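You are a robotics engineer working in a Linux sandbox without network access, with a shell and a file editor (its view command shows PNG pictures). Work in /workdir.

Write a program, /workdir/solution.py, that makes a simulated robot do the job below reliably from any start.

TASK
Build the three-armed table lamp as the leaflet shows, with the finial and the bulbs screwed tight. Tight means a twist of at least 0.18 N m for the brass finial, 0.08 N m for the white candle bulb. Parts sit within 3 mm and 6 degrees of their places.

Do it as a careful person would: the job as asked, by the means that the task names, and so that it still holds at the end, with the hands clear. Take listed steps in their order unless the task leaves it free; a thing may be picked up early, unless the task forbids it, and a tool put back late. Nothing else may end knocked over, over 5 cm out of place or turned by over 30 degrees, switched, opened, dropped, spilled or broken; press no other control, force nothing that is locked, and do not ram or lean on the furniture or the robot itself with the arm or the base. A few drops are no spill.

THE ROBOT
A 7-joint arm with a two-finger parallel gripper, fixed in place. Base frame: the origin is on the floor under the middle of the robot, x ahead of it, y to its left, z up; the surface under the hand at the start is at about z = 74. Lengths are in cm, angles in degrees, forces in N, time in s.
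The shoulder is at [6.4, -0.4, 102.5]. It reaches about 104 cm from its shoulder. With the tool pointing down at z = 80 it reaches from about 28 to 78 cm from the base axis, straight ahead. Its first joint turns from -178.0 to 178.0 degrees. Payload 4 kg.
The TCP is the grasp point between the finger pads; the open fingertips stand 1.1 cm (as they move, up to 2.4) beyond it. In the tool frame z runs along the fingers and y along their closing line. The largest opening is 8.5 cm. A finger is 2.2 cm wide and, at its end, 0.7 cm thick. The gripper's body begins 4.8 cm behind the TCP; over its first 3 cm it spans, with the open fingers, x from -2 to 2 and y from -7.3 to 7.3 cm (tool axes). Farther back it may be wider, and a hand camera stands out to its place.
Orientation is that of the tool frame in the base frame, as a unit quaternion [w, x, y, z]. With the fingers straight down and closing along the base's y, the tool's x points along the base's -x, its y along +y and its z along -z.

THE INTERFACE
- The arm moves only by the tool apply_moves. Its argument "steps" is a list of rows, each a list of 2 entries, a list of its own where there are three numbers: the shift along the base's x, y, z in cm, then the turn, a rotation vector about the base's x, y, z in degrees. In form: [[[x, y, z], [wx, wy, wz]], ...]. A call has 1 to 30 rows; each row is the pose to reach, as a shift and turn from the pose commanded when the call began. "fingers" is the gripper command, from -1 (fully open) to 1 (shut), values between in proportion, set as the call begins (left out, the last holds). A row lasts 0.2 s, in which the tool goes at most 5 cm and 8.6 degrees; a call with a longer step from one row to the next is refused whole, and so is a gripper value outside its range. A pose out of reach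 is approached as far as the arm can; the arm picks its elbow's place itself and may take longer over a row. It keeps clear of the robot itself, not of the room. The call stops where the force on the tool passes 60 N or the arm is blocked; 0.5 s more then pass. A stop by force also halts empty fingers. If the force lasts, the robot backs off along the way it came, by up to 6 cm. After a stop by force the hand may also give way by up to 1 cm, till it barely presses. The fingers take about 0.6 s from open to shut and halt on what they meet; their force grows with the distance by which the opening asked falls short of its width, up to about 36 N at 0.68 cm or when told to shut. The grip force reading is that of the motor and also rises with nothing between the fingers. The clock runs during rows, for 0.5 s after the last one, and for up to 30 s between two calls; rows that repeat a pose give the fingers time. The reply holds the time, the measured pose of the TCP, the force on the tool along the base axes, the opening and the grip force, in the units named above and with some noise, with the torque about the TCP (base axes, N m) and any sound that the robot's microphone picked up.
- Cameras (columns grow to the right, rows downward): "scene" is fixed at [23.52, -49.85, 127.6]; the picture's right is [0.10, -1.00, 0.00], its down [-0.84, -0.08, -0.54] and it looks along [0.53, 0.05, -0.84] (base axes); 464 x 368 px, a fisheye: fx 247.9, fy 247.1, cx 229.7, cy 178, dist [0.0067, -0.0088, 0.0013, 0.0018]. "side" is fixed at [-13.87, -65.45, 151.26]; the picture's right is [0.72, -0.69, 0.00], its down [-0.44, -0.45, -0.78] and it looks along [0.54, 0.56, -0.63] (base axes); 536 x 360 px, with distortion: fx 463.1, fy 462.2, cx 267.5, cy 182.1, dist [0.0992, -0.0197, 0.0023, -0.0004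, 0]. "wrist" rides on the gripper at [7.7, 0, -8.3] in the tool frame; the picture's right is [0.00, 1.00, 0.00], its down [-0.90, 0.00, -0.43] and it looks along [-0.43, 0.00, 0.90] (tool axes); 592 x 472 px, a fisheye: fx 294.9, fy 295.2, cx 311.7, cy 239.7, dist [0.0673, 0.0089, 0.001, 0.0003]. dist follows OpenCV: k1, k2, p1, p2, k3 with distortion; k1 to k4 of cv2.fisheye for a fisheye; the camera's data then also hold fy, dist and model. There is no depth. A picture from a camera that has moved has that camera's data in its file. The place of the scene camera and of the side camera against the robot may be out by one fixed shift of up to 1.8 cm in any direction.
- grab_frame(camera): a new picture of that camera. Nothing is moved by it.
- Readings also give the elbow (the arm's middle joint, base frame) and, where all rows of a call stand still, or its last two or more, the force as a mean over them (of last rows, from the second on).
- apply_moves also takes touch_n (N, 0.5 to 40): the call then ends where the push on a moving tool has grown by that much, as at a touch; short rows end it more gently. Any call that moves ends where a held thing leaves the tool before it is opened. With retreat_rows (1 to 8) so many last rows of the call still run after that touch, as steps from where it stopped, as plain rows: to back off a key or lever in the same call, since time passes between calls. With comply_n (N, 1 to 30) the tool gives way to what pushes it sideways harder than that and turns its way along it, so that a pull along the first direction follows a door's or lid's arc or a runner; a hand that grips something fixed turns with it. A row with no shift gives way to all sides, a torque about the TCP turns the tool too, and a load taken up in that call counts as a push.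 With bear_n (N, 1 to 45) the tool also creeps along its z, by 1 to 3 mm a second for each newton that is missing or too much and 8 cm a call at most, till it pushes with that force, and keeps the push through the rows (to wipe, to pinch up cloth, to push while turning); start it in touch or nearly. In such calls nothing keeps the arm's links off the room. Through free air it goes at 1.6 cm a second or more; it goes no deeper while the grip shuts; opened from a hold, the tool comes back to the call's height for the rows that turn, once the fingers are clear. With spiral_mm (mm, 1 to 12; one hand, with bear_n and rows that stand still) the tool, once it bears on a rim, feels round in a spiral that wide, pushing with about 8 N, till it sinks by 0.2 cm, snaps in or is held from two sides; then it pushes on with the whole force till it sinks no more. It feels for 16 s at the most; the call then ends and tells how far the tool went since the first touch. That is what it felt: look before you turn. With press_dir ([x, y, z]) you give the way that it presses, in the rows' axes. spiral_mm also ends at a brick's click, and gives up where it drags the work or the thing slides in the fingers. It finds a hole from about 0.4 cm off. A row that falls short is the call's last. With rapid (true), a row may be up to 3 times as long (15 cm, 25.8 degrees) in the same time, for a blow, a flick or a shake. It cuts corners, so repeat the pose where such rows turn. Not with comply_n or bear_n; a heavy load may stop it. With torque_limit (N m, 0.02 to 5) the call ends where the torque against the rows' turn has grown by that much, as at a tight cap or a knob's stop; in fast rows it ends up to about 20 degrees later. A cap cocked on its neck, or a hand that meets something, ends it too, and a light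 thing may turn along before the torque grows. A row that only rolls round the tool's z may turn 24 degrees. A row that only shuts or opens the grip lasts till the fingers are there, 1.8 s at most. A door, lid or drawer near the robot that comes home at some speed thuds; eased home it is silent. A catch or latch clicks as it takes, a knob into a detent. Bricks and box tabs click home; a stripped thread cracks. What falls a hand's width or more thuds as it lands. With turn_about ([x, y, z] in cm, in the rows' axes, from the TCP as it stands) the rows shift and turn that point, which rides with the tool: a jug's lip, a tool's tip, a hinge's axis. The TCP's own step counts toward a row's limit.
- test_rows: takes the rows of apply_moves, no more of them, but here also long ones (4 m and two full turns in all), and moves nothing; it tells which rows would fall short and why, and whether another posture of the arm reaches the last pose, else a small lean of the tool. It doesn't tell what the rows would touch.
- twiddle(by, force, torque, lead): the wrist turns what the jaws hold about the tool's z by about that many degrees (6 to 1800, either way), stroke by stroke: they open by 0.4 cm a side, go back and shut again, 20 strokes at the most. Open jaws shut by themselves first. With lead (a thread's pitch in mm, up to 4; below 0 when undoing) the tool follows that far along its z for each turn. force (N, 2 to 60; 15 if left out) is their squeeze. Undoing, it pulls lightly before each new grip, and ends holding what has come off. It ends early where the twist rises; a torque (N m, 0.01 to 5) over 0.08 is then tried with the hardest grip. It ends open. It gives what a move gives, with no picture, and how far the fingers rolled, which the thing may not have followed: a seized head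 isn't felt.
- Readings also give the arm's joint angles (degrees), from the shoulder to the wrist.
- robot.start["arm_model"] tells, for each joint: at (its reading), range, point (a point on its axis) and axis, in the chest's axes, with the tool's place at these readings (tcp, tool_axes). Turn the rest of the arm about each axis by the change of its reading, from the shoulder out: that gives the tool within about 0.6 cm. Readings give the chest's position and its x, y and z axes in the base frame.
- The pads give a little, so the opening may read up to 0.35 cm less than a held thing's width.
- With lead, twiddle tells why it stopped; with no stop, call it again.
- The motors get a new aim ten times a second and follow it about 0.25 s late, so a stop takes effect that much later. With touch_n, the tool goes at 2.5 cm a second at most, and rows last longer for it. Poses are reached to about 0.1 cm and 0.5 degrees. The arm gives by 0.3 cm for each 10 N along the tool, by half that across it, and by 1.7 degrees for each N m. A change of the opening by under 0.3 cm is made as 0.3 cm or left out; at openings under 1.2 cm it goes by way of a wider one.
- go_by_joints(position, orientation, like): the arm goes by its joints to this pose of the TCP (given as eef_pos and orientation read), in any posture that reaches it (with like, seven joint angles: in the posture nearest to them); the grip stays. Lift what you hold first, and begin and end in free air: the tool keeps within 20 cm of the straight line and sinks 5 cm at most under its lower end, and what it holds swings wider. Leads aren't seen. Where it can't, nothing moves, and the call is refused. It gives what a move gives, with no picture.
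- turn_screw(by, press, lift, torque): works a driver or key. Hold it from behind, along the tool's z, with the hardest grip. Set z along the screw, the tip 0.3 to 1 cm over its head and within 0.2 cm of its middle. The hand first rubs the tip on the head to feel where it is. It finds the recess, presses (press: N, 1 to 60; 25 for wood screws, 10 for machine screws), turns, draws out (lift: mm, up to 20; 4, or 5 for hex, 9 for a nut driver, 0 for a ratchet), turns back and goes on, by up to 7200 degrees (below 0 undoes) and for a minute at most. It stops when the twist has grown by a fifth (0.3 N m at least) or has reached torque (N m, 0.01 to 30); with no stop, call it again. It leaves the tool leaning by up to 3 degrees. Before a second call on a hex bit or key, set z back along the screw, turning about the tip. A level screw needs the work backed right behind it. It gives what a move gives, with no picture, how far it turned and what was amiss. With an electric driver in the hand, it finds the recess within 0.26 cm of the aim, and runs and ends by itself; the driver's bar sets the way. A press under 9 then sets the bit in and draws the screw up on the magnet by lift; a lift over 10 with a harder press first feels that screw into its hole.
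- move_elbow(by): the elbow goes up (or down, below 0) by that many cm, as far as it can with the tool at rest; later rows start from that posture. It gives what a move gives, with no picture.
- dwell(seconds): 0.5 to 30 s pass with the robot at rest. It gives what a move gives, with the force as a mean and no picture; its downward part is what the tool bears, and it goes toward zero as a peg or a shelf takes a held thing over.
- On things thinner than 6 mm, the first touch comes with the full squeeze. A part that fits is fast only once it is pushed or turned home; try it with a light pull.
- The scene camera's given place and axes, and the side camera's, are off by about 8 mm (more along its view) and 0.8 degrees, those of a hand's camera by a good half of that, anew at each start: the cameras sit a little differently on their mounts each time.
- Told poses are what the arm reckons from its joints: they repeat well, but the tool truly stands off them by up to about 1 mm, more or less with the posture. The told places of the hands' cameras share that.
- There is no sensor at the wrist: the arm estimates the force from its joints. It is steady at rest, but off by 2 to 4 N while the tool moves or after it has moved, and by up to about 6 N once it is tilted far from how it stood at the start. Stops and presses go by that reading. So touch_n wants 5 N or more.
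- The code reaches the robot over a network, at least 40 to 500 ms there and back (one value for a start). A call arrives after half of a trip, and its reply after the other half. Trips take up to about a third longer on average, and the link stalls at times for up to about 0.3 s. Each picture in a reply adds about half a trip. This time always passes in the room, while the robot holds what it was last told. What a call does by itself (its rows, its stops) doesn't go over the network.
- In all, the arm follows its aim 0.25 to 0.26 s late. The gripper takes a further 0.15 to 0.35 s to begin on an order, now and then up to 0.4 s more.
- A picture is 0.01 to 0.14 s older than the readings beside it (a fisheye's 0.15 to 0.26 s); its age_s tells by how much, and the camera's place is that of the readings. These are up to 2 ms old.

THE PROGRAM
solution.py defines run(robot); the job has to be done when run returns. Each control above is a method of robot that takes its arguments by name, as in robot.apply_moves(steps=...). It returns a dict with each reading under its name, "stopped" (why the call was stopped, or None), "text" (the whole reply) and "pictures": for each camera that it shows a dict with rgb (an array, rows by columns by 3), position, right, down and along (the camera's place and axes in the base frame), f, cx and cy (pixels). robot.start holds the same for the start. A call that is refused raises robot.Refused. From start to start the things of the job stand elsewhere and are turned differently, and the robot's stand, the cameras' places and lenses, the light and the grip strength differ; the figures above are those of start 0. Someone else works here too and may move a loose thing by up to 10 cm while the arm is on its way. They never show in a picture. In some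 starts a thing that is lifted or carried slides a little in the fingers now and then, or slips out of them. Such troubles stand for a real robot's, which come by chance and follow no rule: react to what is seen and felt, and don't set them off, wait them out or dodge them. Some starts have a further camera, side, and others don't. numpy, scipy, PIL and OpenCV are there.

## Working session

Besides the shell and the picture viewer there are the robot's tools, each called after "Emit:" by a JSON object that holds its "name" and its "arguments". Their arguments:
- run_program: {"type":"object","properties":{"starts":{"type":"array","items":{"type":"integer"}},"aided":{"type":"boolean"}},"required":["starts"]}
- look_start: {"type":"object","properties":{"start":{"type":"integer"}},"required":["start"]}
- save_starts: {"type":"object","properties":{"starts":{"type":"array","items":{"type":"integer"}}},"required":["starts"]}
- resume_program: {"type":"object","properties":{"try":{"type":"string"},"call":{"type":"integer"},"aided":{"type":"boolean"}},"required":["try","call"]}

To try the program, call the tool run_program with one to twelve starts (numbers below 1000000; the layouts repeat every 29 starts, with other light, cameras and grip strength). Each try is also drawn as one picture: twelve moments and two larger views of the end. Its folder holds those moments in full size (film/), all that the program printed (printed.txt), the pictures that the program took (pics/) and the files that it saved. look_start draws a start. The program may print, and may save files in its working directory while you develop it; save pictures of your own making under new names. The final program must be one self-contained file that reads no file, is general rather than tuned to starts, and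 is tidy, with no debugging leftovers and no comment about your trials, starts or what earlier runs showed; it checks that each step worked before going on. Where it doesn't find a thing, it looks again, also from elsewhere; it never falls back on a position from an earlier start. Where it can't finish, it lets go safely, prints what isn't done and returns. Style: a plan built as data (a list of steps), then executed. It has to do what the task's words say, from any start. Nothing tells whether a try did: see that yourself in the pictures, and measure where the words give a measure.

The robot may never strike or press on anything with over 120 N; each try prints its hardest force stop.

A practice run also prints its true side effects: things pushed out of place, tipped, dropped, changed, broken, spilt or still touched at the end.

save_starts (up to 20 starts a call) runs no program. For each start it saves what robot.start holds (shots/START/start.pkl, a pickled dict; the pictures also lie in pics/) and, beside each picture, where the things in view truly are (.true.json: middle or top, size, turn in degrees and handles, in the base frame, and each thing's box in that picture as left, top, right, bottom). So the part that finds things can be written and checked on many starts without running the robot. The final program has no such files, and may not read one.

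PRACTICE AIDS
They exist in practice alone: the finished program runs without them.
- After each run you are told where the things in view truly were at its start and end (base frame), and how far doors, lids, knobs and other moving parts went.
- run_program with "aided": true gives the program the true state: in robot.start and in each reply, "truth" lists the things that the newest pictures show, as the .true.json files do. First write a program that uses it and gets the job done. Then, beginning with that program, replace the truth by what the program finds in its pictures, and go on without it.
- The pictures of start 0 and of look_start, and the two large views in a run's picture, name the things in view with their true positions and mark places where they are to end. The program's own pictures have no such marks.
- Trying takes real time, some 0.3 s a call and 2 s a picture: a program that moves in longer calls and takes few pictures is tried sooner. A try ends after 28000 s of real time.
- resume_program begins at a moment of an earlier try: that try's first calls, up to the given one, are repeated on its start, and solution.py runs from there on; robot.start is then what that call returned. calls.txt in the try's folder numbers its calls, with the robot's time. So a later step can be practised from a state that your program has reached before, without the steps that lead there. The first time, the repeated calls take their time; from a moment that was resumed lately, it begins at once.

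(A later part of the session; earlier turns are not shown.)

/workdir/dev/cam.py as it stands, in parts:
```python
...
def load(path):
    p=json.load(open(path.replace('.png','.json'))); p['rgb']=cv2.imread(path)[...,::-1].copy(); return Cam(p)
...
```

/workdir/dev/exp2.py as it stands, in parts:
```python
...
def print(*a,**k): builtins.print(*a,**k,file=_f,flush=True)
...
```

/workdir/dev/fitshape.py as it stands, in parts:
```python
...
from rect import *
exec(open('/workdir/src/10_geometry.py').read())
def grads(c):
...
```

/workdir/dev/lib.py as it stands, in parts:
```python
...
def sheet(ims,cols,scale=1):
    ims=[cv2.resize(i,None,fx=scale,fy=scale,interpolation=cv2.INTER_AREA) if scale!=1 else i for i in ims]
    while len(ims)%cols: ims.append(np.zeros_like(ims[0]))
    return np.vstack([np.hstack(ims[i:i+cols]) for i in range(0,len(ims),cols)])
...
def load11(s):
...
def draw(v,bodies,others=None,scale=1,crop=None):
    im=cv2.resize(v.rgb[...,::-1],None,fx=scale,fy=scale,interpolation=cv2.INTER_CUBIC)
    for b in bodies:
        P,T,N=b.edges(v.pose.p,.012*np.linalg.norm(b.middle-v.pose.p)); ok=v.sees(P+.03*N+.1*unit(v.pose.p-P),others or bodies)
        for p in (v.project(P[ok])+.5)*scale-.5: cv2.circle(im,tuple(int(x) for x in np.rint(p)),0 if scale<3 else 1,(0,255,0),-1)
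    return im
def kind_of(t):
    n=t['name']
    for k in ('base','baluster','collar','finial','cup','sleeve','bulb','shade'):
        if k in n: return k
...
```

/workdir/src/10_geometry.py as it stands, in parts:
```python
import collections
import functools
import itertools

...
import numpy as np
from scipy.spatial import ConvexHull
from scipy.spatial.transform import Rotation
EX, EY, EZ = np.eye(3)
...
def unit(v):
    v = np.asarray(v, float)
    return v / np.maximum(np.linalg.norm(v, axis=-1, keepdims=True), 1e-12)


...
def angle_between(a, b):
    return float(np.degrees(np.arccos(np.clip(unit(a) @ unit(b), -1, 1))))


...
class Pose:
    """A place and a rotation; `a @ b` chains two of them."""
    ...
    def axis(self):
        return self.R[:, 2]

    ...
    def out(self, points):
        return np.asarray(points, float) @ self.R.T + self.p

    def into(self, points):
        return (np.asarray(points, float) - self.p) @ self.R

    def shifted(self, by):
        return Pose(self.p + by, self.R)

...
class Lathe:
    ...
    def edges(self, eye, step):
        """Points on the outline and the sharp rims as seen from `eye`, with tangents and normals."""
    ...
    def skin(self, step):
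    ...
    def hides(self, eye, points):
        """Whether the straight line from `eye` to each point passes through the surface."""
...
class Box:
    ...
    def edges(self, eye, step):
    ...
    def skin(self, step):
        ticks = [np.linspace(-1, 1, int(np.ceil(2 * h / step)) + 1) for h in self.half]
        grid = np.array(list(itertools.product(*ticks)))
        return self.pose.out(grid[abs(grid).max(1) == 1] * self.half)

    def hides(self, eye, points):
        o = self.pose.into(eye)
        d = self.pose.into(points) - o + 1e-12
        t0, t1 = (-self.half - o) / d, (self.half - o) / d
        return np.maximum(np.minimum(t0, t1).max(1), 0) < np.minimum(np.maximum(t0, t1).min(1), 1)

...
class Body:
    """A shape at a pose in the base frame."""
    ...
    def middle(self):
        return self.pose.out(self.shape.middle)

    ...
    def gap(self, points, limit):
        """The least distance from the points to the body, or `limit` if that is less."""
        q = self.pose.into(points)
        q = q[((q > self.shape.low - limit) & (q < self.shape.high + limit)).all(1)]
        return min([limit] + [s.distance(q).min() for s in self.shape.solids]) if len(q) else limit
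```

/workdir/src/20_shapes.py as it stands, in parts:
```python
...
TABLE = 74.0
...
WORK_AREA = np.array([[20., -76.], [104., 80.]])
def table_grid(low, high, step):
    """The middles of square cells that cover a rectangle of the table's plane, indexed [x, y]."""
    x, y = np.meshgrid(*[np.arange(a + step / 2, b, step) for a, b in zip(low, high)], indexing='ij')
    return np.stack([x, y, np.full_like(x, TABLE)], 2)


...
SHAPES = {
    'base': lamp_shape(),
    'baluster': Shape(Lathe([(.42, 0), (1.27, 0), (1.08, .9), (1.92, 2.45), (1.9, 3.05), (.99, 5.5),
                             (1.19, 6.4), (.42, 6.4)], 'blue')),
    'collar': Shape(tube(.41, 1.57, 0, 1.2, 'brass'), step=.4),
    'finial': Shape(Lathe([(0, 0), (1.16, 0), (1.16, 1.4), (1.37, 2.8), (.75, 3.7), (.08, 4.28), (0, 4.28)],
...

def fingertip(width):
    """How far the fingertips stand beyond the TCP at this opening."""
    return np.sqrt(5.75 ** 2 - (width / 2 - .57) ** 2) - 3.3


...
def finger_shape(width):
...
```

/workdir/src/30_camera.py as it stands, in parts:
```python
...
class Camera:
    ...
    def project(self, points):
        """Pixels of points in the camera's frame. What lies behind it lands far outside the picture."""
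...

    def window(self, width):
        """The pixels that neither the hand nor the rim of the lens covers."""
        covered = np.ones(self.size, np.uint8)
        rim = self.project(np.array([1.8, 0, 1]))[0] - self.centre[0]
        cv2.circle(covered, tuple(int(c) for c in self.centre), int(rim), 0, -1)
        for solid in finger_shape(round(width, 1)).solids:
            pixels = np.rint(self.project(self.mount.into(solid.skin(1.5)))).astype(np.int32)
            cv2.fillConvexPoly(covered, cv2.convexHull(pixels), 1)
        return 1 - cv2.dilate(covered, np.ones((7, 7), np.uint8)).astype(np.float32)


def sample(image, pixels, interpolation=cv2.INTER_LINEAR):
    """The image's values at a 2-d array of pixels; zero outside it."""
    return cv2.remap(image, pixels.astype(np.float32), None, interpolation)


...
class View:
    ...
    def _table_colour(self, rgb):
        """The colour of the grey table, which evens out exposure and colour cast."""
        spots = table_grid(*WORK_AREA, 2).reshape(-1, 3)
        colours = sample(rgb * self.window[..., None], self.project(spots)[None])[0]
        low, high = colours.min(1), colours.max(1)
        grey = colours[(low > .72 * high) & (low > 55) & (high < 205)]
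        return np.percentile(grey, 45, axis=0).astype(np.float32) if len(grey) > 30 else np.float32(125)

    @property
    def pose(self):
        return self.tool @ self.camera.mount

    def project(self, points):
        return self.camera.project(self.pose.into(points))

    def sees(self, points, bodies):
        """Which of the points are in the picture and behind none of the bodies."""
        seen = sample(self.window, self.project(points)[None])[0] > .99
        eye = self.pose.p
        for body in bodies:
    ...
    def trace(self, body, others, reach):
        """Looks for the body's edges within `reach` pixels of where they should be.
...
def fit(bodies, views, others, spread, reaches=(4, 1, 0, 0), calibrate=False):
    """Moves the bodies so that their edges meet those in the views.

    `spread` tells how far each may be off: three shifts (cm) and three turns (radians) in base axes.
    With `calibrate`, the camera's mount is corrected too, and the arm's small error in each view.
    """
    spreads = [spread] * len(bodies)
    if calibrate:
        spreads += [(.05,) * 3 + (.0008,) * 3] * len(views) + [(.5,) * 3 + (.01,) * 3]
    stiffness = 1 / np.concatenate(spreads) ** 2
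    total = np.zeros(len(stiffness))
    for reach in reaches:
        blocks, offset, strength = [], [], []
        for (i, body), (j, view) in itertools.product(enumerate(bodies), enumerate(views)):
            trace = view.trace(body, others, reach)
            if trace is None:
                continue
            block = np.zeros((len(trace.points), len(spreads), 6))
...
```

View /workdir/v/s.png

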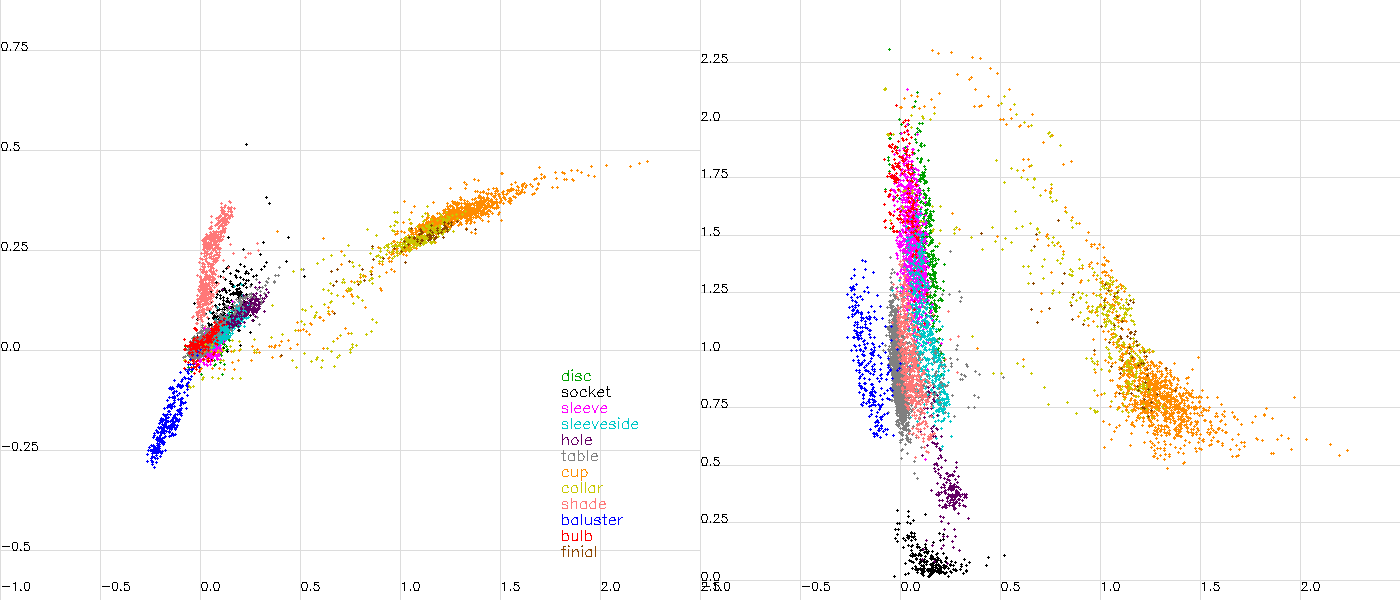

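```bash
cd /workdir && python3 - <<'E'
s=open('src/30_camera.py').read()
s=s.replace('''    def window(self, width):
        """The pixels that neither the hand nor the rim of the lens covers."""
        covered = np.ones(self.size, np.uint8)
        rim = self.project(np.array([1.8, 0, 1]))[0] - self.centre[0]
        cv2.circle(covered, tuple(int(c) for c in self.centre), int(rim), 0, -1)
        for solid in finger_shape(round(width, 1)).solids:
            pixels = np.rint(self.project(self.mount.into(solid.skin(1.5)))).astype(np.int32)
            cv2.fillConvexPoly(covered, cv2.convexHull(pixels), 1)
        return 1 - cv2.dilate(covered, np.ones((7, 7), np.uint8)).astype(np.float32)
''','''    def _covered(self, width, mount):
        covered = np.ones(self.size, np.uint8)
        rim = self.project(np.array([1.8, 0, 1]))[0] - self.centre[0]
        cv2.circle(covered, tuple(int(c) for c in self.centre), int(rim), 0, -1)
        for solid in finger_shape(round(width, 1)).solids:
            pixels = np.rint(16 * self.project(mount.into(solid.skin(2)))).astype(np.int32)
            cv2.fillConvexPoly(covered, cv2.convexHull(pixels), 1, shift=4)
        return covered

    def window(self, width):
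        """The pixels that neither the hand nor the rim of the lens covers."""
        return 1 - cv2.dilate(self._covered(width, self.mount), np.ones((7, 7), np.uint8)).astype(np.float32)

    def align_with_fingers(self, views):
        """A first, rough calibration: the hand is what stays dark in all views."""
        light = ramp(np.median([view.colour.max(2) for view in views], 0), .6, .9) - .5
        shift = minimize(lambda by: (self._covered(views[0].width, self.told.shifted(by)) * light).sum(), np.zeros(3),
                         method='Nelder-Mead', options={'initial_simplex': np.eye(4, 3) - .25, 'maxfev': 90}).x
        self.mount = self.told.shifted(shift)
        for view in views:
            view.window = self.window(view.width)


def ramp(values, zero, one):
    return np.clip((values - zero) / (one - zero), 0, 1)
''')
s=s.replace('''    @property
    def pose(self):
        return self.tool @ self.camera.mount
''','''    @functools.cached_property
    def paints(self):
        """For each paint, how surely each pixel shows it."""
        tone = np.log(self.colour + .05)
        red, yellow, light = tone[..., 0] - tone[..., 1], tone[..., 1] - tone[..., 2], self.colour[..., 1]
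        pink = ramp(red - yellow, .03, .13)
        return {'brass': ramp(yellow, .5, .85), 'pink': pink, 'blue': ramp(-red - yellow, .1, .25),
                'white': ramp(light + 2.5 * yellow, 1.1, 1.45) * ramp(yellow, .3, .2) * (1 - pink),
                'wood': ramp(yellow, .1, .2) * ramp(yellow, .7, .5) * ramp(light, .9, 1.15),
                'black': ramp(light, .65, .45)}

    @property
    def pose(self):
        return self.tool @ self.camera.mount
''')
open('src/30_camera.py','w').write(s)
s=open('src/10_geometry.py').read()
s=s.replace("from scipy.spatial import ConvexHull","from scipy.optimize import minimize\nfrom scipy.spatial import ConvexHull")
open('src/10_geometry.py','w').write(s)
s=open('src/20_shapes.py').read()
s=s.replace("'steel'","'white'")
s=s.replace('''

def fingertip(''','''
COUNTS = {'leaflet': 1, 'base': 1, 'rack': 1, 'baluster': 1, 'collar': 1, 'finial': 1,
          'cup': 3, 'sleeve': 3, 'bulb': 3, 'shade': 3}
FURNISHINGS = ('leaflet', 'base', 'rack')
# The angles from upright at which a thing can rest on the table.
RESTING_TILTS = {'baluster': (0, 92, 180), 'finial': (0, 84), 'cup': (0, 180), 'sleeve': (0, 90), 'bulb': (97,),
                 'shade': (0, 90, 180), 'collar': (0, 90), 'leaflet': (0,), 'base': (0,), 'rack': (0,)}


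def resting_pose(kind, spot, tilt=0, heading=0):
    """The pose on the table with the thing's middle over `spot` and its top tilted toward `heading`."""
    shape, R = SHAPES[kind], turn(EZ, heading) @ turn(EY, tilt)
    foot = spot - R[:, 2] * shape.middle[2]
    return Pose((foot[0], foot[1], TABLE - ((shape.skin @ R[2]).min() if tilt else 0)), R)


def fingertip(''',1)
open('src/20_shapes.py','w').write(s)
E
cat > src/35_find.py <<'E'

# ---------------------------------------------------------------- finding things

CELL = .5
ON_TABLE = (1, 1, .03, .002, .002, .3)
LOOSE = (1, 1, .3, .1, .1, .3)


@functools.lru_cache(maxsize=None)
def probes(kind, tilt):
    """Points on and beside a thing that rests at the origin, with their paints and their votes for it."""
    body = Body(kind, resting_pose(kind, np.zeros(3), tilt))
    eye, rows = body.middle + (1, 2, 500), []
    for solid in (s for s in body.shape.solids if s.paint):
        points = body.pose.out(solid.skin(body.shape.radius / 12))
        rows += [(p, solid.paint) for p in points[~body.hides(eye, points + .02 * EZ)]]
    points, _, normals = body.edges(eye, body.shape.radius / 8)
    points += unit(normals * (1, 1, 0)) * (.6 + body.shape.radius / 20)
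    groups = rows, [(p, body.shape.solids[0].paint) for p in points[~body.hides(eye, points - 30 * EZ)]]
    groups = [[(p - TABLE * EZ, paint) for p, paint in group if p[2] < TABLE + 11] for group in groups]
    groups = [group[::len(group) // 40 + 1] for group in groups]
    return [(p, paint, sign / len(group)) for group, sign in zip(groups, (1, -1)) for p, paint in group]


def guesses(kinds, views, area):
    """Bodies at those resting poses in the area which the colours in the views speak for."""
    grid, border = table_grid(*area, CELL), 60

    @functools.lru_cache(maxsize=None)
    def layer(level):
        points, total = grid + EZ * level * CELL, 1e-9
        sums = collections.defaultdict(float)
        for view in views:
            pixels = view.project(points)
            weight = sample(view.window, pixels) / ((points - view.pose.p) ** 2).sum(2) ** 2
            total = total + weight
            for paint, image in view.paints.items():
                sums[paint] += sample(image, pixels) * weight
        return {paint: np.pad(np.float32(sums[paint] / total), border) for paint in sums}

    for kind in kinds:
        for tilt in RESTING_TILTS[kind]:
            radius = SHAPES[kind].radius
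            headings = np.arange(0, 360, min(70 / radius, 20)) if tilt % 180 or kind in FURNISHINGS else np.zeros(1)
            votes = np.zeros((len(headings), *grid.shape[:2]), np.float32)
            for vote, R in zip(votes, (turn(EZ, heading) for heading in headings)):
                for point, paint, weight in probes(kind, tilt):
                    i, j, level = np.rint(R @ point / CELL).astype(int)
                    vote += weight * layer(level)[paint][border + i:, border + j:][:len(vote), :vote.shape[1]]
            best = votes.max(0)
            for _ in range(COUNTS[kind] + (1 if kind in FURNISHINGS else 4)):
                i, j = np.unravel_index(best.argmax(), best.shape)
                if best[i, j] < .2:
                    break
                best[np.linalg.norm(grid - grid[i, j], axis=2) < max(2.2, .5 * radius)] = 0
                twins = range(0, 120, 12) if kind == 'base' else (0, 180) if tilt % 180 else (0,)
                for heading in headings[votes[:, i, j].argmax()] + twins:
                    yield Body(kind, resting_pose(kind, grid[i, j], tilt, heading))


def agreement(body, views, others):
    """The share of the body's edge points that the views bear out, and the number of those in sight."""
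    traces = [trace for trace in (view.trace(body, others, 0) for view in views) if trace is not None]
    if not traces:
        return 0, 0
    met = np.concatenate([ramp(t.strength, .15, .5) * ramp(abs(t.offset), 1.6, .6) for t in traces])
    return met.mean(), len(met)


def evidence(body, views, others):
    share, count = agreement(body, views, others)
    return (share - .45) * count


def spread_of(body):
    return ON_TABLE if abs(body.pose.axis[2]) > .998 else LOOSE


def find(wanted, views, known, area=WORK_AREA):
    """Finds up to wanted[kind] bodies of each kind, besides the known ones."""
    candidates, found = list(guesses([kind for kind in wanted if wanted[kind] > 0], views, area)), []
    for body in candidates:
        fit([body], views, known, spread_of(body), (6, 2, 0))
    for body in sorted(candidates, key=lambda b: -evidence(b, views, known)):
        others = [*known, *found]
        if (sum(b.kind == body.kind for b in found) < wanted[body.kind]
                and all(b.gap(body.skin, 0) > -.12 for b in others)):
            fit([body], views, others, spread_of(body), (2, 0))
            if agreement(body, views, others)[0] > .55:
                found.append(body)
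    return found

E
cat > dev/t3.py <<'E'
import sys; sys.path.insert(0,'/workdir/dev')
from lib import *
ims=[]
for s in map(int,sys.argv[1:]):
    st,cam,V,T=load11(s); V=V[:10]; t=time.time(); cam.align_with_fingers(V); t1=time.time()-t
    ref=pickle.load(open('dev/cal11.pkl','rb'))[s]
    print(s,'mount err',cam.mount.p-ref[0],round(t1,1))
    B=find({'base':1},V,[])
    print('  base',[agreement(b,V,B) for b in B],round(time.time()-t,1))
    fit(B,V,B,ON_TABLE,(6,2,0,0),True)
    B+=find({**COUNTS,'base':0},V,B)
    fit(B,V,B,ON_TABLE,(2,0),True)
    miss=[t for t in T if not any(b.kind==kind_of(t) and np.linalg.norm(b.middle-t['centre'])<(.4 if b.kind!='base' else 1.2) and abs(angle_between(b.pose.axis,EZ)-t['tilt'])<8 for b in B)]
    print('  ',' '.join(f'{b.kind[:4]}{agreement(b,V,B)[0]:.2f}' for b in B),round(time.time()-t,1))
    if miss: print('   MISS',[(t['name'],t['centre']) for t in miss],[(b.kind,b.middle,b.pose.axis) for b in B if b.kind in [kind_of(t) for t in miss]])
    ims.append(draw(V[3],B,scale=1.5))
cv2.imwrite('v/s.png',sheet(ims[:4],2))
E
python3 dev/t3.py 2 8 5 0
```

```text
2 mount err [ 0.33 -0.15  0.39] 0.3
  base [(np.float64(0.5733851007763696), 1317)] 4.5
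   base0.87 leaf0.97 rack0.91 cup0.76 shad0.85 cup0.72 shad0.84 shad0.82 cup0.82 bulb0.68 slee0.68 bulb0.71 slee0.75 balu0.75 bulb0.64 slee0.77 coll0.84 fini0.59 16.1
   MISS [('cream lamp base', [55.1, -3.0, 81.1])] [('base', array([52.99, -4.06, 81.35]), array([ 0., -0.,  1.]))]
8 mount err [-0.05  0.09  0.83] 0.2
  base [] 5.3
   leaf0.95 cup0.66 bulb0.76 17.9
   MISS [('cream lamp base', [66.5, 9.2, 81.1]), ('blue china baluster', [57.6, -3.9, 77.2]), ('brass collar', [51.8, -3.8, 74.6]), ('brass shade cup', [70.8, 22.6, 74.7]), ('cream candle sleeve', [45.1, -11.2, 75.9]), ('pink tulip shade', [63.8, 45.2, 78.9]), ('cream candle sleeve', [46.4, 11.5, 75.9]), ('pink tulip shade', [44.4, 17.7, 78.9]), ('brass shade cup', [71.7, 33.2, 74.7]), ('cream candle sleeve', [46.9, 0.3, 75.9]), ('pink tulip shade', [59.6, 28.3, 78.9]), ('brass finial', [54.6, -34.8, 75.4]), ('white candle bulb', [70.1, -5.9, 75.6]), ('white candle bulb', [75.2, -9.5, 75.6]), ('white candle bulb', [45.5, -29.7, 75.6])] [('cup', array([46.64, 31.99, 74.58]), array([-0.,  0.,  1.])), ('bulb', array([ 45.41, -29.62,  74.96]), array([-0.49,  0.86, -0.14]))]
5 mount err [0.35 0.04 0.24] 0.3
  base [] 4.8
   leaf0.86 19.6
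   MISS [('cream lamp base', [40.5, 5.5, 81.1]), ('blue china baluster', [58.5, -6.2, 77.2]), ('brass collar', [55.3, 8.7, 74.6]), ('brass shade cup', [46.5, 33.1, 74.7]), ('cream candle sleeve', [61.6, -1.0, 75.9]), ('pink tulip shade', [43.2, 52.0, 78.9]), ('brass shade cup', [74.1, 43.2, 74.7]), ('cream candle sleeve', [55.1, 1.6, 75.9]), ('pink tulip shade', [57.6, 20.8, 78.9]), ('brass shade cup', [54.9, 30.9, 74.7]), ('cream candle sleeve', [36.7, -9.2, 75.9]), ('pink tulip shade', [53.3, 52.9, 78.9]), ('brass finial', [51.2, -31.6, 75.4]), ('white candle bulb', [66.9, 7.0, 75.6]), ('white candle bulb', [48.6, -22.8, 75.6]), ('white candle bulb', [36.1, -15.7, 75.6])] []
0 mount err [ 0.29 -0.03  0.05] 0.3
  base [] 5.7
   leaf0.84 rack0.93 cup0.64 fini0.73 20.0
   MISS [('cream lamp base', [54.3, -5.0, 81.1]), ('blue china baluster', [68.7, -28.0, 77.2]), ('brass collar', [34.1, -11.0, 74.6]), ('brass shade cup', [35.2, 14.5, 74.7]), ('cream candle sleeve', [64.3, -44.2, 75.9]), ('pink tulip shade', [72.3, 29.0, 78.9]), ('brass shade cup', [41.1, 28.7, 74.7]), ('cream candle sleeve', [48.1, -19.2, 75.9]), ('pink tulip shade', [31.7, 1.5, 78.9]), ('brass shade cup', [52.9, 30.8, 74.7]), ('cream candle sleeve', [33.3, -19.7, 75.9]), ('pink tulip shade', [46.0, 12.4, 78.9]), ('brass finial', [33.7, -28.4, 75.4]), ('white candle bulb', [41.5, -37.0, 75.6]), ('white candle bulb', [41.8, -6.8, 75.6]), ('white candle bulb', [50.9, -52.5, 75.6])] [('cup', array([52.93, 30.91, 74.63]), array([-0.,  0., -1.])), ('finial', array([ 33.71, -28.4 ,  74.98]), array([0.5 , 0.85, 0.14]))]
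```

```bash
cd /workdir && python3 - <<'E'
s=open('src/30_camera.py').read()
a=s.index('    def _covered('); b=s.index('def ramp(')
s=s[:a]+'''    def window(self, width):
        """The pixels that neither the hand nor the rim of the lens covers."""
        covered = np.ones(self.size, np.uint8)
        rim = self.project(np.array([1.8, 0, 1]))[0] - self.centre[0]
        cv2.circle(covered, tuple(int(c) for c in self.centre), int(rim), 0, -1)
        for solid in finger_shape(round(width, 1)).solids:
            pixels = np.rint(self.project(self.mount.into(solid.skin(1.5)))).astype(np.int32)
            cv2.fillConvexPoly(covered, cv2.convexHull(pixels), 1)
        return 1 - cv2.dilate(covered, np.ones((7, 7), np.uint8)).astype(np.float32)


'''+s[b:]
s=s.replace('''    if calibrate:
        spreads += [(.05,) * 3 + (.0008,) * 3] * len(views) + [(.5,) * 3 + (.01,) * 3]''','''    if calibrate:
        views = [copy.copy(view) for view in views]
        spreads += [(.05,) * 3 + (.0008,) * 3] * len(views) + [(.8,) * 3 + (.01,) * 3]''')
open('src/30_camera.py','w').write(s)
s=open('src/10_geometry.py').read()
s=s.replace("from scipy.optimize import minimize\n","").replace("import collections\n","import collections\nimport copy\n")
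open('src/10_geometry.py','w').write(s)
s=open('src/35_find.py').read()
s+='''
def calibrate_on_base(camera, views):
    """Finds the lamp base and the camera's true mount together. Returns the base, or None."""
    outcomes = [(0, camera.told, None)]
    for base in list(guesses(['base'], views, WORK_AREA)):
        camera.mount = camera.told
        fit([base], views, [], ON_TABLE, (14, 6, 2, 0), calibrate=True)
        if agreement(base, views, [])[0] > .6:
            outcomes.append((evidence(base, views, []), camera.mount, base))
    _, camera.mount, base = max(outcomes, key=lambda outcome: outcome[0])
    for view in views:
        view.window = camera.window(view.width)
    return base

'''
open('src/35_find.py','w').write(s)
E
cat > dev/t3.py <<'E'
import sys; sys.path.insert(0,'/workdir/dev')
from lib import *
for s in map(int,sys.argv[1:]):
    st,cam,V,T=load11(s); V=V[:10]; t=time.time()
    ref=pickle.load(open('dev/cal11.pkl','rb'))[s]
    B=[calibrate_on_base(cam,V)]
    print(s,'mount err',cam.mount.p-ref[0],round(time.time()-t,1),end='')
    B+=find({**COUNTS,'base':0},V,B)
    miss=[t for t in T if not any(b.kind==kind_of(t) and np.linalg.norm(b.middle-t['centre'])<(.4 if b.kind!='base' else 3.2) and abs(angle_between(b.pose.axis,EZ)-t['tilt'])<8 for b in B)]
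    print('  ',' '.join(f'{b.kind[:2]}{agreement(b,V,B)[0]*100:.0f}' for b in B),round(time.time()-t,1))
    if miss: print('   MISS',[(t['name'],t['centre']) for t in miss],[(b.kind,b.middle,b.pose.axis) for b in B if b.kind in [kind_of(t) for t in miss]])
    pickle.dump((cam.mount.p,cam.mount.R,[(b.kind,b.pose.p,b.pose.R) for b in B]),open(f'dev/world{s}.pkl','wb'))
E
(python3 dev/t3.py 0 1 2 3 4 5 > /tmp/a.txt 2>&1 & python3 dev/t3.py 6 7 8 9 10 11 >/tmp/b.txt 2>&1; wait); cat /tmp/a.txt /tmp/b.txt
```

```text
0 mount err [ 0.07  0.01 -0.01] 4.5   ba86 ra92 le86 sh70 sh81 cu82 cu75 sh80 cu84 bu84 co90 sl71 ba74 sl76 sl74 fi80 bu65 bu63 14.3
1 mount err [ 0.06 -0.05 -0.03] 3.8   ba78 le84 ra90 sh68 sh76 sh76 cu74 cu72 cu77 ba71 bu77 sl81 bu74 bu72 co79 fi61 13.7
   MISS [('cream candle sleeve', [40.4, 3.7, 75.9]), ('cream candle sleeve', [39.1, -30.7, 75.9])] [('sleeve', array([ 64.41, -23.2 ,  75.95]), array([0., 0., 1.]))]
2 mount err [ 0.05 -0.02 -0.  ] 4.4   ba86 le96 ra93 cu76 sh85 sh81 cu72 sh84 cu83 sl68 bu69 bu69 sl77 ba78 sl78 co87 bu64 fi57 15.0
3 mount err [-0.03  0.07 -0.09] 4.2   ba78 ra83 le77 sh83 cu77 cu80 sh77 cu78 bu67 ba64 bu69 co74 sl77 sl73 bu63 fi64 14.9
   MISS [('cream candle sleeve', [43.7, -7.3, 75.9]), ('pink tulip shade', [39.2, 21.4, 78.9])] [('shade', array([47.58, 47.52, 79.01]), array([ 0., -0.,  1.])), ('shade', array([37.55, 39.99, 78.97]), array([-0., -0.,  1.])), ('sleeve', array([ 53.35, -40.69,  75.98]), array([ 0., -0.,  1.])), ('sleeve', array([ 63.74, -24.08,  76.01]), array([-0., -0.,  1.]))]
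4 mount err [ 0.01 -0.05 -0.03] 3.9   ba82 ra91 sh87 sh87 le92 cu83 sh88 cu79 cu78 sl83 co88 ba77 bu76 sl82 bu78 sl78 fi67 bu71 14.5
5 mount err [ 0.05  0.04 -0.12] 5.1   ba79 ra90 le89 cu77 sh71 cu78 sh72 bu71 cu74 co85 bu76 bu76 sh71 ba69 sl68 sl66 fi74 15.1
   MISS [('cream candle sleeve', [36.7, -9.2, 75.9])] [('sleeve', array([55.13,  1.55, 75.94]), array([-0.,  0.,  1.])), ('sleeve', array([61.64, -1.18, 75.93]), array([0., 0., 1.]))]
6 mount err [-0.02 -0.01 -0.04] 4.1   ba85 ra96 le94 sh85 sh79 cu78 sh85 cu84 cu78 sl83 ba84 co91 sl80 fi78 sl77 bu75 bu72 bu69 13.8
7 mount err [-0.02 -0.04 -0.07] 4.3   ba86 ra87 sh84 le93 sh78 cu87 cu86 cu79 bu76 sl82 ba79 sl79 bu77 bu77 co88 14.4
   MISS [('cream candle sleeve', [42.1, -8.1, 75.9]), ('pink tulip shade', [40.2, 6.6, 78.9]), ('brass finial', [72.6, 18.2, 75.4])] [('shade', array([46.54, 34.9 , 79.01]), array([0., 0., 1.])), ('shade', array([50.15, 23.03, 79.02]), array([-0.,  0.,  1.])), ('sleeve', array([ 72.35, -10.31,  75.97]), array([-0.,  0.,  1.])), ('sleeve', array([ 70.22, -28.68,  75.98]), array([-0.,  0.,  1.]))]
8 mount err [-0.    0.01 -0.05] 4.7   ba86 ra89 le97 sh86 sh88 cu85 cu79 cu80 bu80 bu75 sl85 ba77 bu77 co89 fi79 15.7
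   MISS [('cream candle sleeve', [45.1, -11.2, 75.9]), ('cream candle sleeve', [46.4, 11.5, 75.9]), ('pink tulip shade', [44.4, 17.7, 78.9])] [('shade', array([59.63, 28.26, 78.99]), array([-0., -0.,  1.])), ('shade', array([63.83, 45.19, 79.  ]), array([-0., -0.,  1.])), ('sleeve', array([46.84,  0.28, 75.93]), array([0., 0., 1.]))]
9 mount err [-0.01 -0.06 -0.02] 4.2   ba85 ra90 le95 sh85 sh87 cu81 cu83 sh83 sl85 cu72 ba79 bu77 sl84 sl84 co92 bu72 bu69 fi66 14.2
10 mount err [-0.02 -0.04 -0.05] 4.0   ba84 ra89 le98 sh85 sh84 cu79 cu79 cu78 bu81 bu74 co89 ba74 sl81 sl75 fi72 bu66 16.2
   MISS [('cream candle sleeve', [64.2, -53.8, 75.9]), ('pink tulip shade', [43.5, -10.3, 78.9])] [('shade', array([45.89, 17.62, 78.88]), array([-0.,  0.,  1.])), ('shade', array([77.77, 23.41, 78.97]), array([-0., -0.,  1.])), ('sleeve', array([ 46.9 , -23.09,  75.97]), array([-0., -0.,  1.])), ('sleeve', array([ 51.61, -43.8 ,  75.97]), array([-0.,  0.,  1.]))]
11 mount err [ 0.01  0.02 -0.05] 4.7   ba84 le94 ra86 sh85 sh83 cu83 co88 sl84 bu82 cu77 ba77 sh81 bu71 sl66 sl78 bu74 fi72 cu78 14.8
```

```bash
cd /workdir && cat >> dev/lib.py <<'E'
def loadw(s):
    st,cam,V,T=load11(s); p,R,bs=pickle.load(open(f'/workdir/dev/world{s}.pkl','rb')); cam.mount=Pose(p,R)
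    for v in V: v.window=cam.window(8.5)
    return st,cam,V,T,[Body(k,Pose(p,R)) for k,p,R in bs]
def paintim(v):
    C=dict(brass=(0,160,255),pink=(180,100,255),blue=(255,80,0),white=(255,255,255),wood=(40,90,40),black=(90,0,90),grey=(90,90,90))
    return np.clip(sum(p[...,None]*np.array(C[k]) for k,p in v.paints.items())*(.3+.7*v.window[...,None]),0,255).astype(np.uint8)
E
python3 - <<'E'
import sys; sys.path.insert(0,'/workdir/dev')
from lib import *
ims=[]
for s in (8,7,1):
    st,cam,V,T,B=loadw(s); V=V[:10]
    ims+=[paintim(V[i]) for i in (3,8,7)]
    for b in guesses(['shade','sleeve'],V,WORK_AREA):
        if b.pose.axis[2]>.9:
            p=b.pose.p; fit([b],V,B[:1],ON_TABLE,(6,2,0)); print(s,b.kind,p[:2],b.pose.p[:2],np.array(agreement(b,V,B[:1])))
cv2.imwrite('v/s.png',sheet(ims,3,.8))
E
```

```text
8 shade [59.75 28.25] [59.63 28.26] [  0.86 705.  ]
8 shade [63.75 45.25] [63.84 45.2 ] [  0.87 525.  ]
8 sleeve [100.25  78.25] [100.06  78.34] [ 0.31 13.  ]
8 sleeve [47.25  0.25] [46.84  0.28] [  0.85 279.  ]
8 sleeve [69.75 -6.25] [69.68 -6.05] [  0.15 332.  ]
8 sleeve [96.25 78.25] [96.74 80.67] [ 0.24 51.  ]
8 sleeve [33.25 67.25] [33.17 67.11] [  0.14 115.  ]
8 sleeve [91.25 78.25] [91.83 78.1 ] [ 0.1 54. ]
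8 sleeve [102.75 -61.25] [102.75 -61.2 ] [ 0.08 55.  ]
7 shade [50.25 22.75] [50.15 23.03] [  0.79 605.  ]
7 shade [46.25 34.75] [46.53 34.9 ] [  0.84 581.  ]
7 sleeve [102.25  78.25] [102.39  77.1 ] [ 0. 19.]
7 sleeve [ 72.75 -10.75] [ 72.35 -10.31] [  0.82 259.  ]
7 sleeve [ 70.25 -28.75] [ 70.23 -28.68] [  0.78 260.  ]
7 sleeve [ 52.75 -23.25] [ 52.93 -22.7 ] [  0.27 293.  ]
7 sleeve [102.75  36.75] [103.07  36.86] [ 0.26 49.  ]
7 sleeve [ 55.25 -22.75] [ 55.59 -23.28] [  0.13 291.  ]
7 sleeve [102.75   6.75] [103.39   6.75] [ 0.21 84.  ]
1 shade [47.75 24.75] [47.86 25.01] [  0.76 597.  ]
1 shade [46.25 41.25] [46.4  41.38] [  0.76 468.  ]
1 shade [32.25  8.25] [32.34  8.33] [  0.68 940.  ]
1 sleeve [ 64.75 -23.25] [ 64.41 -23.2 ] [  0.81 279.  ]
1 sleeve [67.25 78.25] [67.27 79.02] [ 0.05 20.  ]
1 sleeve [102.25  78.25] [102.21  78.26] [ 0.02 13.  ]
1 sleeve [24.75 56.75] [24.74 56.8 ] [ 0.29 97.  ]
1 sleeve [ 45.75 -17.75] [ 45.91 -17.11] [  0.16 257.  ]
1 sleeve [ 61.25 -34.75] [ 61.1  -34.43] [  0.12 273.  ]
1 sleeve [102.25 -45.25] [101.32 -44.95] [ 0.07 47.  ]
```

View /workdir/v/s.png

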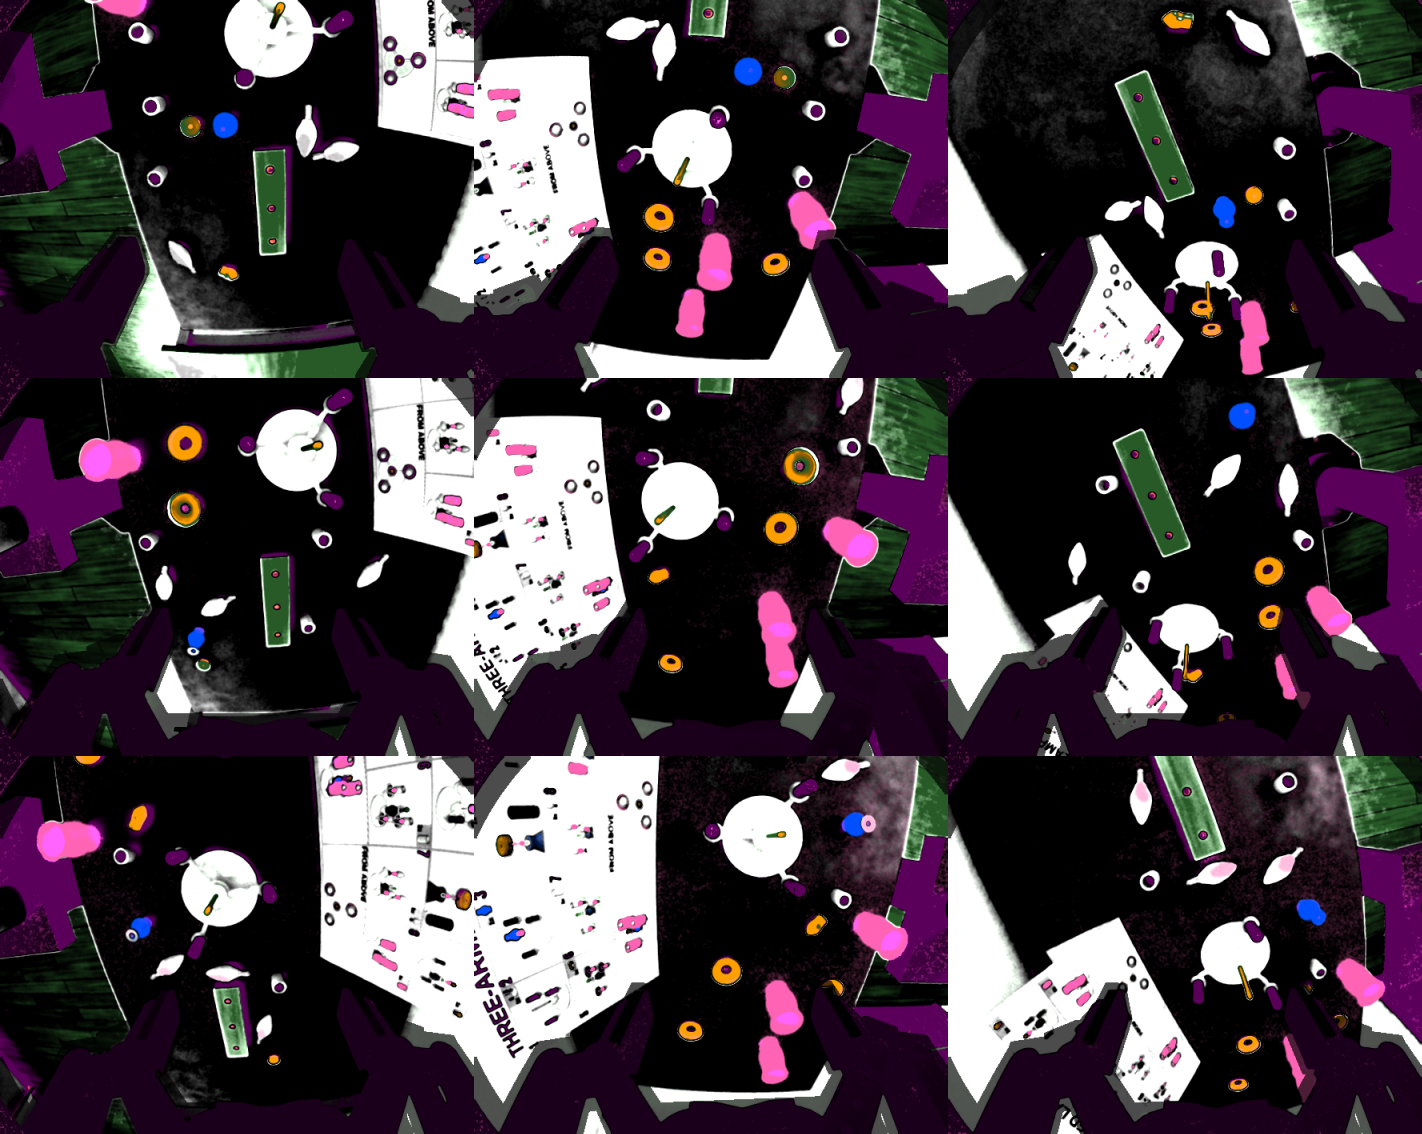

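```bash
cd /workdir && python3 - <<'E'
s=open('src/30_camera.py').read()
a=s.index('        pink = ramp(red'); b=s.index('    @property\n    def pose')
s=s[:a]+'''        paints = {'brass': ramp(yellow, .45, .8), 'pink': ramp(red - yellow, .06, .14),
                  'blue': ramp(-red - yellow, .1, .25), 'black': ramp(light, .6, .4),
                  'wood': ramp(yellow, .1, .2) * ramp(yellow, .7, .5)}
        paints['white'] = ramp(light + 2.5 * yellow, 1.1, 1.45) * ramp(yellow, .3, .2) * (1 - paints['pink'])
        paints['grey'] = ramp(sum(paints.values()), 1, 0)
        return paints

'''+s[b:]
open('src/30_camera.py','w').write(s)
s=open('src/35_find.py').read()
a=s.index('@functools.lru_cache(maxsize=None)\ndef probes'); b=s.index('def agreement')
s=s[:a]+'''@functools.lru_cache(maxsize=None)
def probes(kind, tilt):
    """Two lists of points with the paints to expect there: on a thing that rests at the origin, and beside it."""
    body = Body(kind, resting_pose(kind, np.zeros(3), tilt))
    eye, radius, on = body.middle + (1, 2, 500), body.shape.radius, []
    for solid in (s for s in body.shape.solids if s.paint):
        points = body.pose.out(solid.skin(radius / 12))
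        on += [(point, solid.paint) for point in points[~body.hides(eye, points + .02 * EZ)]]
    points, _, normals = body.edges(eye, radius / 8)
    points += unit(normals * (1, 1, 0)) * (.8 + radius / 20)
    hull = ConvexHull(np.array([point[:2] for point, _ in on])).equations
    beside = [(point, 'grey') for point in points if (hull @ (*point[:2], 1)).max() > .4]
    groups = [[(p - TABLE * EZ, paint) for p, paint in group if p[2] < TABLE + 11] for group in (on, beside)]
    return [group[::len(group) // 40 + 1] for group in groups]


class Search:
    """What the colours in some views say about an area of the table."""
    BORDER = 60

    def __init__(self, views, area):
        self.views, self.grid, self.layers = views, table_grid(*area, CELL), {}

    def _layer(self, level):
        """The paints in the cells at one height, as a mean over the views in which the near ones count most."""
        if level not in self.layers:
            points, sums, total = self.grid + EZ * level * CELL, collections.defaultdict(float), 1e-9
            for view in self.views:
                pixels = view.project(points)
                weight = sample(view.window, pixels) / ((points - view.pose.p) ** 2).sum(2) ** 2
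                total = total + weight
                for paint, image in view.paints.items():
                    sums[paint] += sample(image, pixels) * weight
            self.layers[level] = {paint: np.pad(np.float32(sums[paint] / total), self.BORDER) for paint in sums}
        return self.layers[level]

    def _share(self, group, heading):
        """For each cell, the share of the probes that meet their paint."""
        total, R = np.zeros(self.grid.shape[:2], np.float32), turn(EZ, heading)
        for point, paint in group:
            i, j, level = np.rint(R @ point / CELL).astype(int) + (self.BORDER, self.BORDER, 0)
            total += self._layer(level)[paint][i:i + total.shape[0], j:j + total.shape[1]]
        return total / len(group)

    def guesses(self, kind, known):
        """Bodies of this kind at the likeliest resting poses outside the known bodies."""
        radius, free = SHAPES[kind].radius, np.ones(self.grid.shape[:2], np.uint8)
        for body in known:
            cells = np.rint((body.skin - self.grid[0, 0])[body.skin[:, 2] < TABLE + 3, 1::-1] / CELL)
            if len(cells):
                cv2.fillConvexPoly(free, cv2.convexHull(cells.astype(np.int32)), 0)
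        for tilt in RESTING_TILTS[kind]:
            headings = np.arange(0, 360, min(70 / radius, 20)) if tilt % 180 or kind in FURNISHINGS else np.zeros(1)
            on, beside = probes(kind, tilt)
            votes = np.array([self._share(on, heading) * self._share(beside, heading) for heading in headings])
            best = votes.max(0) * free
            for _ in range(COUNTS[kind] + (1 if kind in FURNISHINGS else 3)):
                i, j = np.unravel_index(best.argmax(), best.shape)
                if best[i, j] < .12:
                    break
                best[np.linalg.norm(self.grid - self.grid[i, j], axis=2) < max(2.5, .6 * radius)] = 0
                twins = range(0, 120, 12) if kind == 'base' else (0, 180) if tilt % 180 else (0,)
                for heading in headings[votes[:, i, j].argmax()] + twins:
                    yield Body(kind, resting_pose(kind, self.grid[i, j], tilt, heading))


'''+s[b:]
a=s.index('def find('); b=s.index('def calibrate_on_base')
s=s[:a]+'''def find(views, known, area=WORK_AREA, wanted=None):
    """Finds the things that the known ones leave to be found, or those that `wanted` counts by kind."""
    search, found = Search(views, area), []
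    wanted = collections.Counter(wanted or collections.Counter(COUNTS) - collections.Counter(b.kind for b in known))
    for kinds in (FURNISHINGS, COUNTS, COUNTS):
        others = [*known, *found]
        guesses = [body for kind in kinds if wanted[kind] for body in search.guesses(kind, others)]
        for body in guesses:
            fit([body], views, others, spread_of(body), (6, 2, 1, 0))
        for body in sorted(guesses, key=lambda guess: -evidence(guess, views, others)):
            if wanted[body.kind] and all(other.gap(body.skin, 0) > -.12 for other in others):
                fit([body], views, others, spread_of(body), (2, 0))
                if agreement(body, views, others)[0] > .5:
                    wanted[body.kind] -= 1
                    found.append(body)
                    others.append(body)
    return found


'''+s[b:]
s=s.replace("list(guesses(['base'], views, WORK_AREA))","list(Search(views, WORK_AREA).guesses('base', []))")
open('src/35_find.py','w').write(s)
E
sed -i "s/B+=find(.*/B+=find(V,B)/" dev/t3.py
(python3 dev/t3.py 0 1 2 3 4 5 > /tmp/a.txt 2>&1 & python3 dev/t3.py 6 7 8 9 10 11 >/tmp/b.txt 2>&1; wait); cat /tmp/a.txt /tmp/b.txt
```

```text
0 mount err [ 0.07  0.01 -0.  ] 5.6   ba86 ra92 le86 sh81 cu82 cu74 sh80 cu84 bu84 co89 sl71 ba74 sh53 sl76 sl74 fi80 bu65 bu63 19.8
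   MISS [('pink tulip shade', [31.7, 1.5, 78.9])] [('shade', array([46.06, 12.36, 78.79]), array([0., 0., 1.])), ('shade', array([72.42, 29.09, 78.9 ]), array([-0.,  0.,  1.])), ('shade', array([31.72,  1.46, 78.82]), array([-0., -0., -1.]))]
1 mount err [ 0.06 -0.05 -0.04] 7.7   ba78 le84 ra90 sh68 sh76 sh76 cu74 cu72 cu77 ba71 bu77 sl81 bu75 bu72 sl73 co79 fi62 sl70 24.8
2 mount err [ 0.05 -0.02 -0.  ] 5.7   ba85 le96 ra93 cu75 sh85 sh81 cu72 sh84 cu83 sl68 bu69 bu69 ba78 sl77 sl78 co87 bu64 fi57 22.1
3 mount err [-0.03  0.07 -0.08] 7.0   ba78 ra83 le78 sh76 sh83 cu77 cu80 sh77 cu78 bu67 ba64 sl74 bu69 co77 sl77 sl73 bu63 fi64 20.7
4 mount err [ 0.01 -0.05 -0.03] 5.5   ba82 ra91 le92 sh87 sh87 cu83 sh88 cu79 cu78 sl83 co89 ba77 bu75 sl82 bu78 sl77 fi67 bu71 19.9
5 mount err [ 0.05  0.05 -0.12] 5.9   ba79 ra90 le90 cu77 sh71 cu78 sh72 bu72 cu73 co85 bu76 bu76 sh71 ba69 sl68 fi74 sl66 sl57 20.1
6 mount err [-0.02 -0.01 -0.04] 5.5   ba85 ra96 le94 sh85 sh79 cu78 sh85 cu84 cu78 sl83 ba84 co91 fi78 sl77 bu75 bu72 bu69 sl80 23.6
7 mount err [-0.02 -0.04 -0.07] 6.2   ba86 ra87 le92 sh77 sh84 sh78 cu87 cu86 cu79 bu76 sl82 ba79 sl79 bu76 bu77 co88 sl79 24.3
   MISS [('brass finial', [72.6, 18.2, 75.4])] []
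8 mount err [-0.    0.01 -0.05] 5.9   ba87 ra89 le96 sh86 sh89 sh88 cu86 cu79 cu80 bu80 bu75 sl85 ba77 bu77 sl85 co89 fi78 sl82 26.4
9 mount err [-0.01 -0.06 -0.02] 7.9   ba85 ra90 le95 sh84 sh87 cu81 cu83 sh83 sl85 cu72 ba79 bu77 sl84 sl84 co92 bu72 bu69 fi66 23.9
10 mount err [-0.02 -0.04 -0.05] 5.8   ba84 ra89 le98 sh80 sh85 sh84 cu81 cu79 cu78 bu81 bu74 co89 ba74 sl81 sl75 bu66 fi73 sl68 22.7
11 mount err [ 0.01  0.02 -0.05] 6.1   ba84 le94 ra86 sh85 sh83 cu83 sl84 bu82 cu77 ba76 sh81 sl66 sl78 bu74 fi72 cu78 co88 24.9
   MISS [('white candle bulb', [45.1, -9.6, 75.6])] [('bulb', array([74.3 , -1.8 , 75.76]), array([ 0.87, -0.47, -0.16])), ('bulb', array([40.56, 27.83, 75.67]), array([ 0.45, -0.89, -0.13]))]
```

```bash
cd /workdir && cat >> dev/lib.py <<'E'
def crop(v,b,others,size=260):
    t=v.trace(b,others,0)
    uv=v.project(b.skin); c=(uv.min(0)+uv.max(0))/2; h=np.ptp(uv,axis=0).max()/2+5; k=size/(2*h)
    M=np.array([[k,0,size/2-k*c[0]],[0,k,size/2-k*c[1]]]); im=cv2.warpAffine(np.ascontiguousarray(v.rgb[...,::-1]),M,(size,size),flags=cv2.INTER_CUBIC)
    if t is not None:
        for p,o,s in zip(v.project(t.points),t.offset,t.strength):
            cv2.circle(im,tuple(int(x) for x in np.rint(M@[*p,1])),1,(255,0,0) if s<.3 else (0,255,0) if abs(o)<.9 else (0,0,255),-1)
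    return im
E
python3 - <<'E'
import sys; sys.path.insert(0,'/workdir/dev')
from lib import *
ims=[]
for s,k,c in ((0,'shade',[31.7,1.5]),(7,'finial',[72.6,18.2]),(11,'bulb',[45.1,-9.6]),(2,'finial',[62.7,13.7]),(3,'bulb',None)):
    st,cam,V,T,B=loadw(s); V=V[:10]
    if c is None: c=[b for b in B if b.kind==k][0].middle[:2]
    O=[b for b in B if np.linalg.norm(b.middle[:2]-c)>2]; G=[]
    for b in Search(V,WORK_AREA).guesses(k,O):
        p=b.middle; a=b.pose.axis; fit([b],V,O,spread_of(b),(6,2,1,0))
        if np.linalg.norm(p[:2]-c)<5: print(s,b.kind,p[:2],a,b.middle,b.pose.axis,np.array(agreement(b,V,O))); G.append(b)
    b=max(G,key=lambda b:evidence(b,V,O))
    W=sorted([v for v in V if v.trace(b,O,0) is not None],key=lambda v:np.linalg.norm(v.pose.p-b.middle))
    ims+=[crop(v,b,O) for v in (W*3)[:5]]
cv2.imwrite('v/s.png',sheet(ims,5))
E
```

```text
0 shade [33.25  2.25] [0.48 0.88 0.  ] [33.21  3.29 77.18] [0.54 0.82 0.17] [  0.16 927.  ]
0 shade [33.25  2.25] [-0.48 -0.88  0.  ] [33.12  3.35 77.08] [-0.61 -0.78 -0.11] [  0.14 910.  ]
0 shade [32.25  1.25] [ 0.  0. -1.] [31.74  1.46 78.84] [-0. -0. -1.] [  0.53 952.  ]
0 shade [35.75  1.25] [ 0.  0. -1.] [36.72  1.46 78.9 ] [ 0. -0. -1.] [  0.11 929.  ]
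7 finial [71.75 18.25] [0. 0. 1.] [71.98 17.33 76.14] [-0.  0.  1.] [  0.18 152.  ]
7 finial [71.75 18.25] [-0.99  0.    0.1 ] [72.11 18.15 75.08] [-0.99 -0.08  0.08] [  0.41 185.  ]
7 finial [71.75 18.25] [ 0.99 -0.    0.1 ] [72.48 18.59 75.44] [0.99 0.02 0.12] [  0.35 201.  ]
11 bulb [45.25 -9.75] [ 0.91 -0.41 -0.12] [ 45.4  -10.04  75.65] [ 0.85 -0.51 -0.15] [  0.45 308.  ]
11 bulb [45.25 -9.75] [-0.91  0.41 -0.12] [ 45.86 -10.15  75.62] [-0.88  0.48 -0.02] [  0.4 298. ]
11 bulb [ 47.75 -10.75] [-0.93  0.34 -0.12] [ 47.25 -10.85  75.72] [-0.96  0.27 -0.09] [  0.3 267. ]
11 bulb [ 47.75 -10.75] [ 0.93 -0.34 -0.12] [ 46.78 -10.44  75.36] [ 0.85 -0.51 -0.14] [  0.19 262.  ]
2 finial [62.75 14.25] [0. 0. 1.] [63.01 13.95 76.14] [-0.  0.  1.] [  0.21 221.  ]
2 finial [62.25 13.75] [0.76 0.64 0.1 ] [62.64 13.68 75.31] [0.83 0.55 0.1 ] [  0.57 260.  ]
2 finial [62.25 13.75] [-0.76 -0.64  0.1 ] [62.37 13.48 74.85] [-0.63 -0.77 -0.02] [  0.3 258. ]
3 bulb [33.25  7.25] [-0.8   0.58 -0.12] [32.61  7.47 75.7 ] [-0.71  0.7  -0.12] [  0.68 502.  ]
3 bulb [33.25  7.25] [ 0.8  -0.58 -0.12] [31.95  8.14 75.64] [ 0.72 -0.69 -0.08] [  0.46 494.  ]
3 bulb [31.75  9.75] [ 0.31 -0.94 -0.12] [31.72  8.71 75.7 ] [ 0.45 -0.88 -0.14] [  0.33 489.  ]
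3 bulb [31.75  9.75] [-0.31  0.94 -0.12] [31.83  8.17 75.47] [-0.44  0.88 -0.17] [  0.32 486.  ]
```

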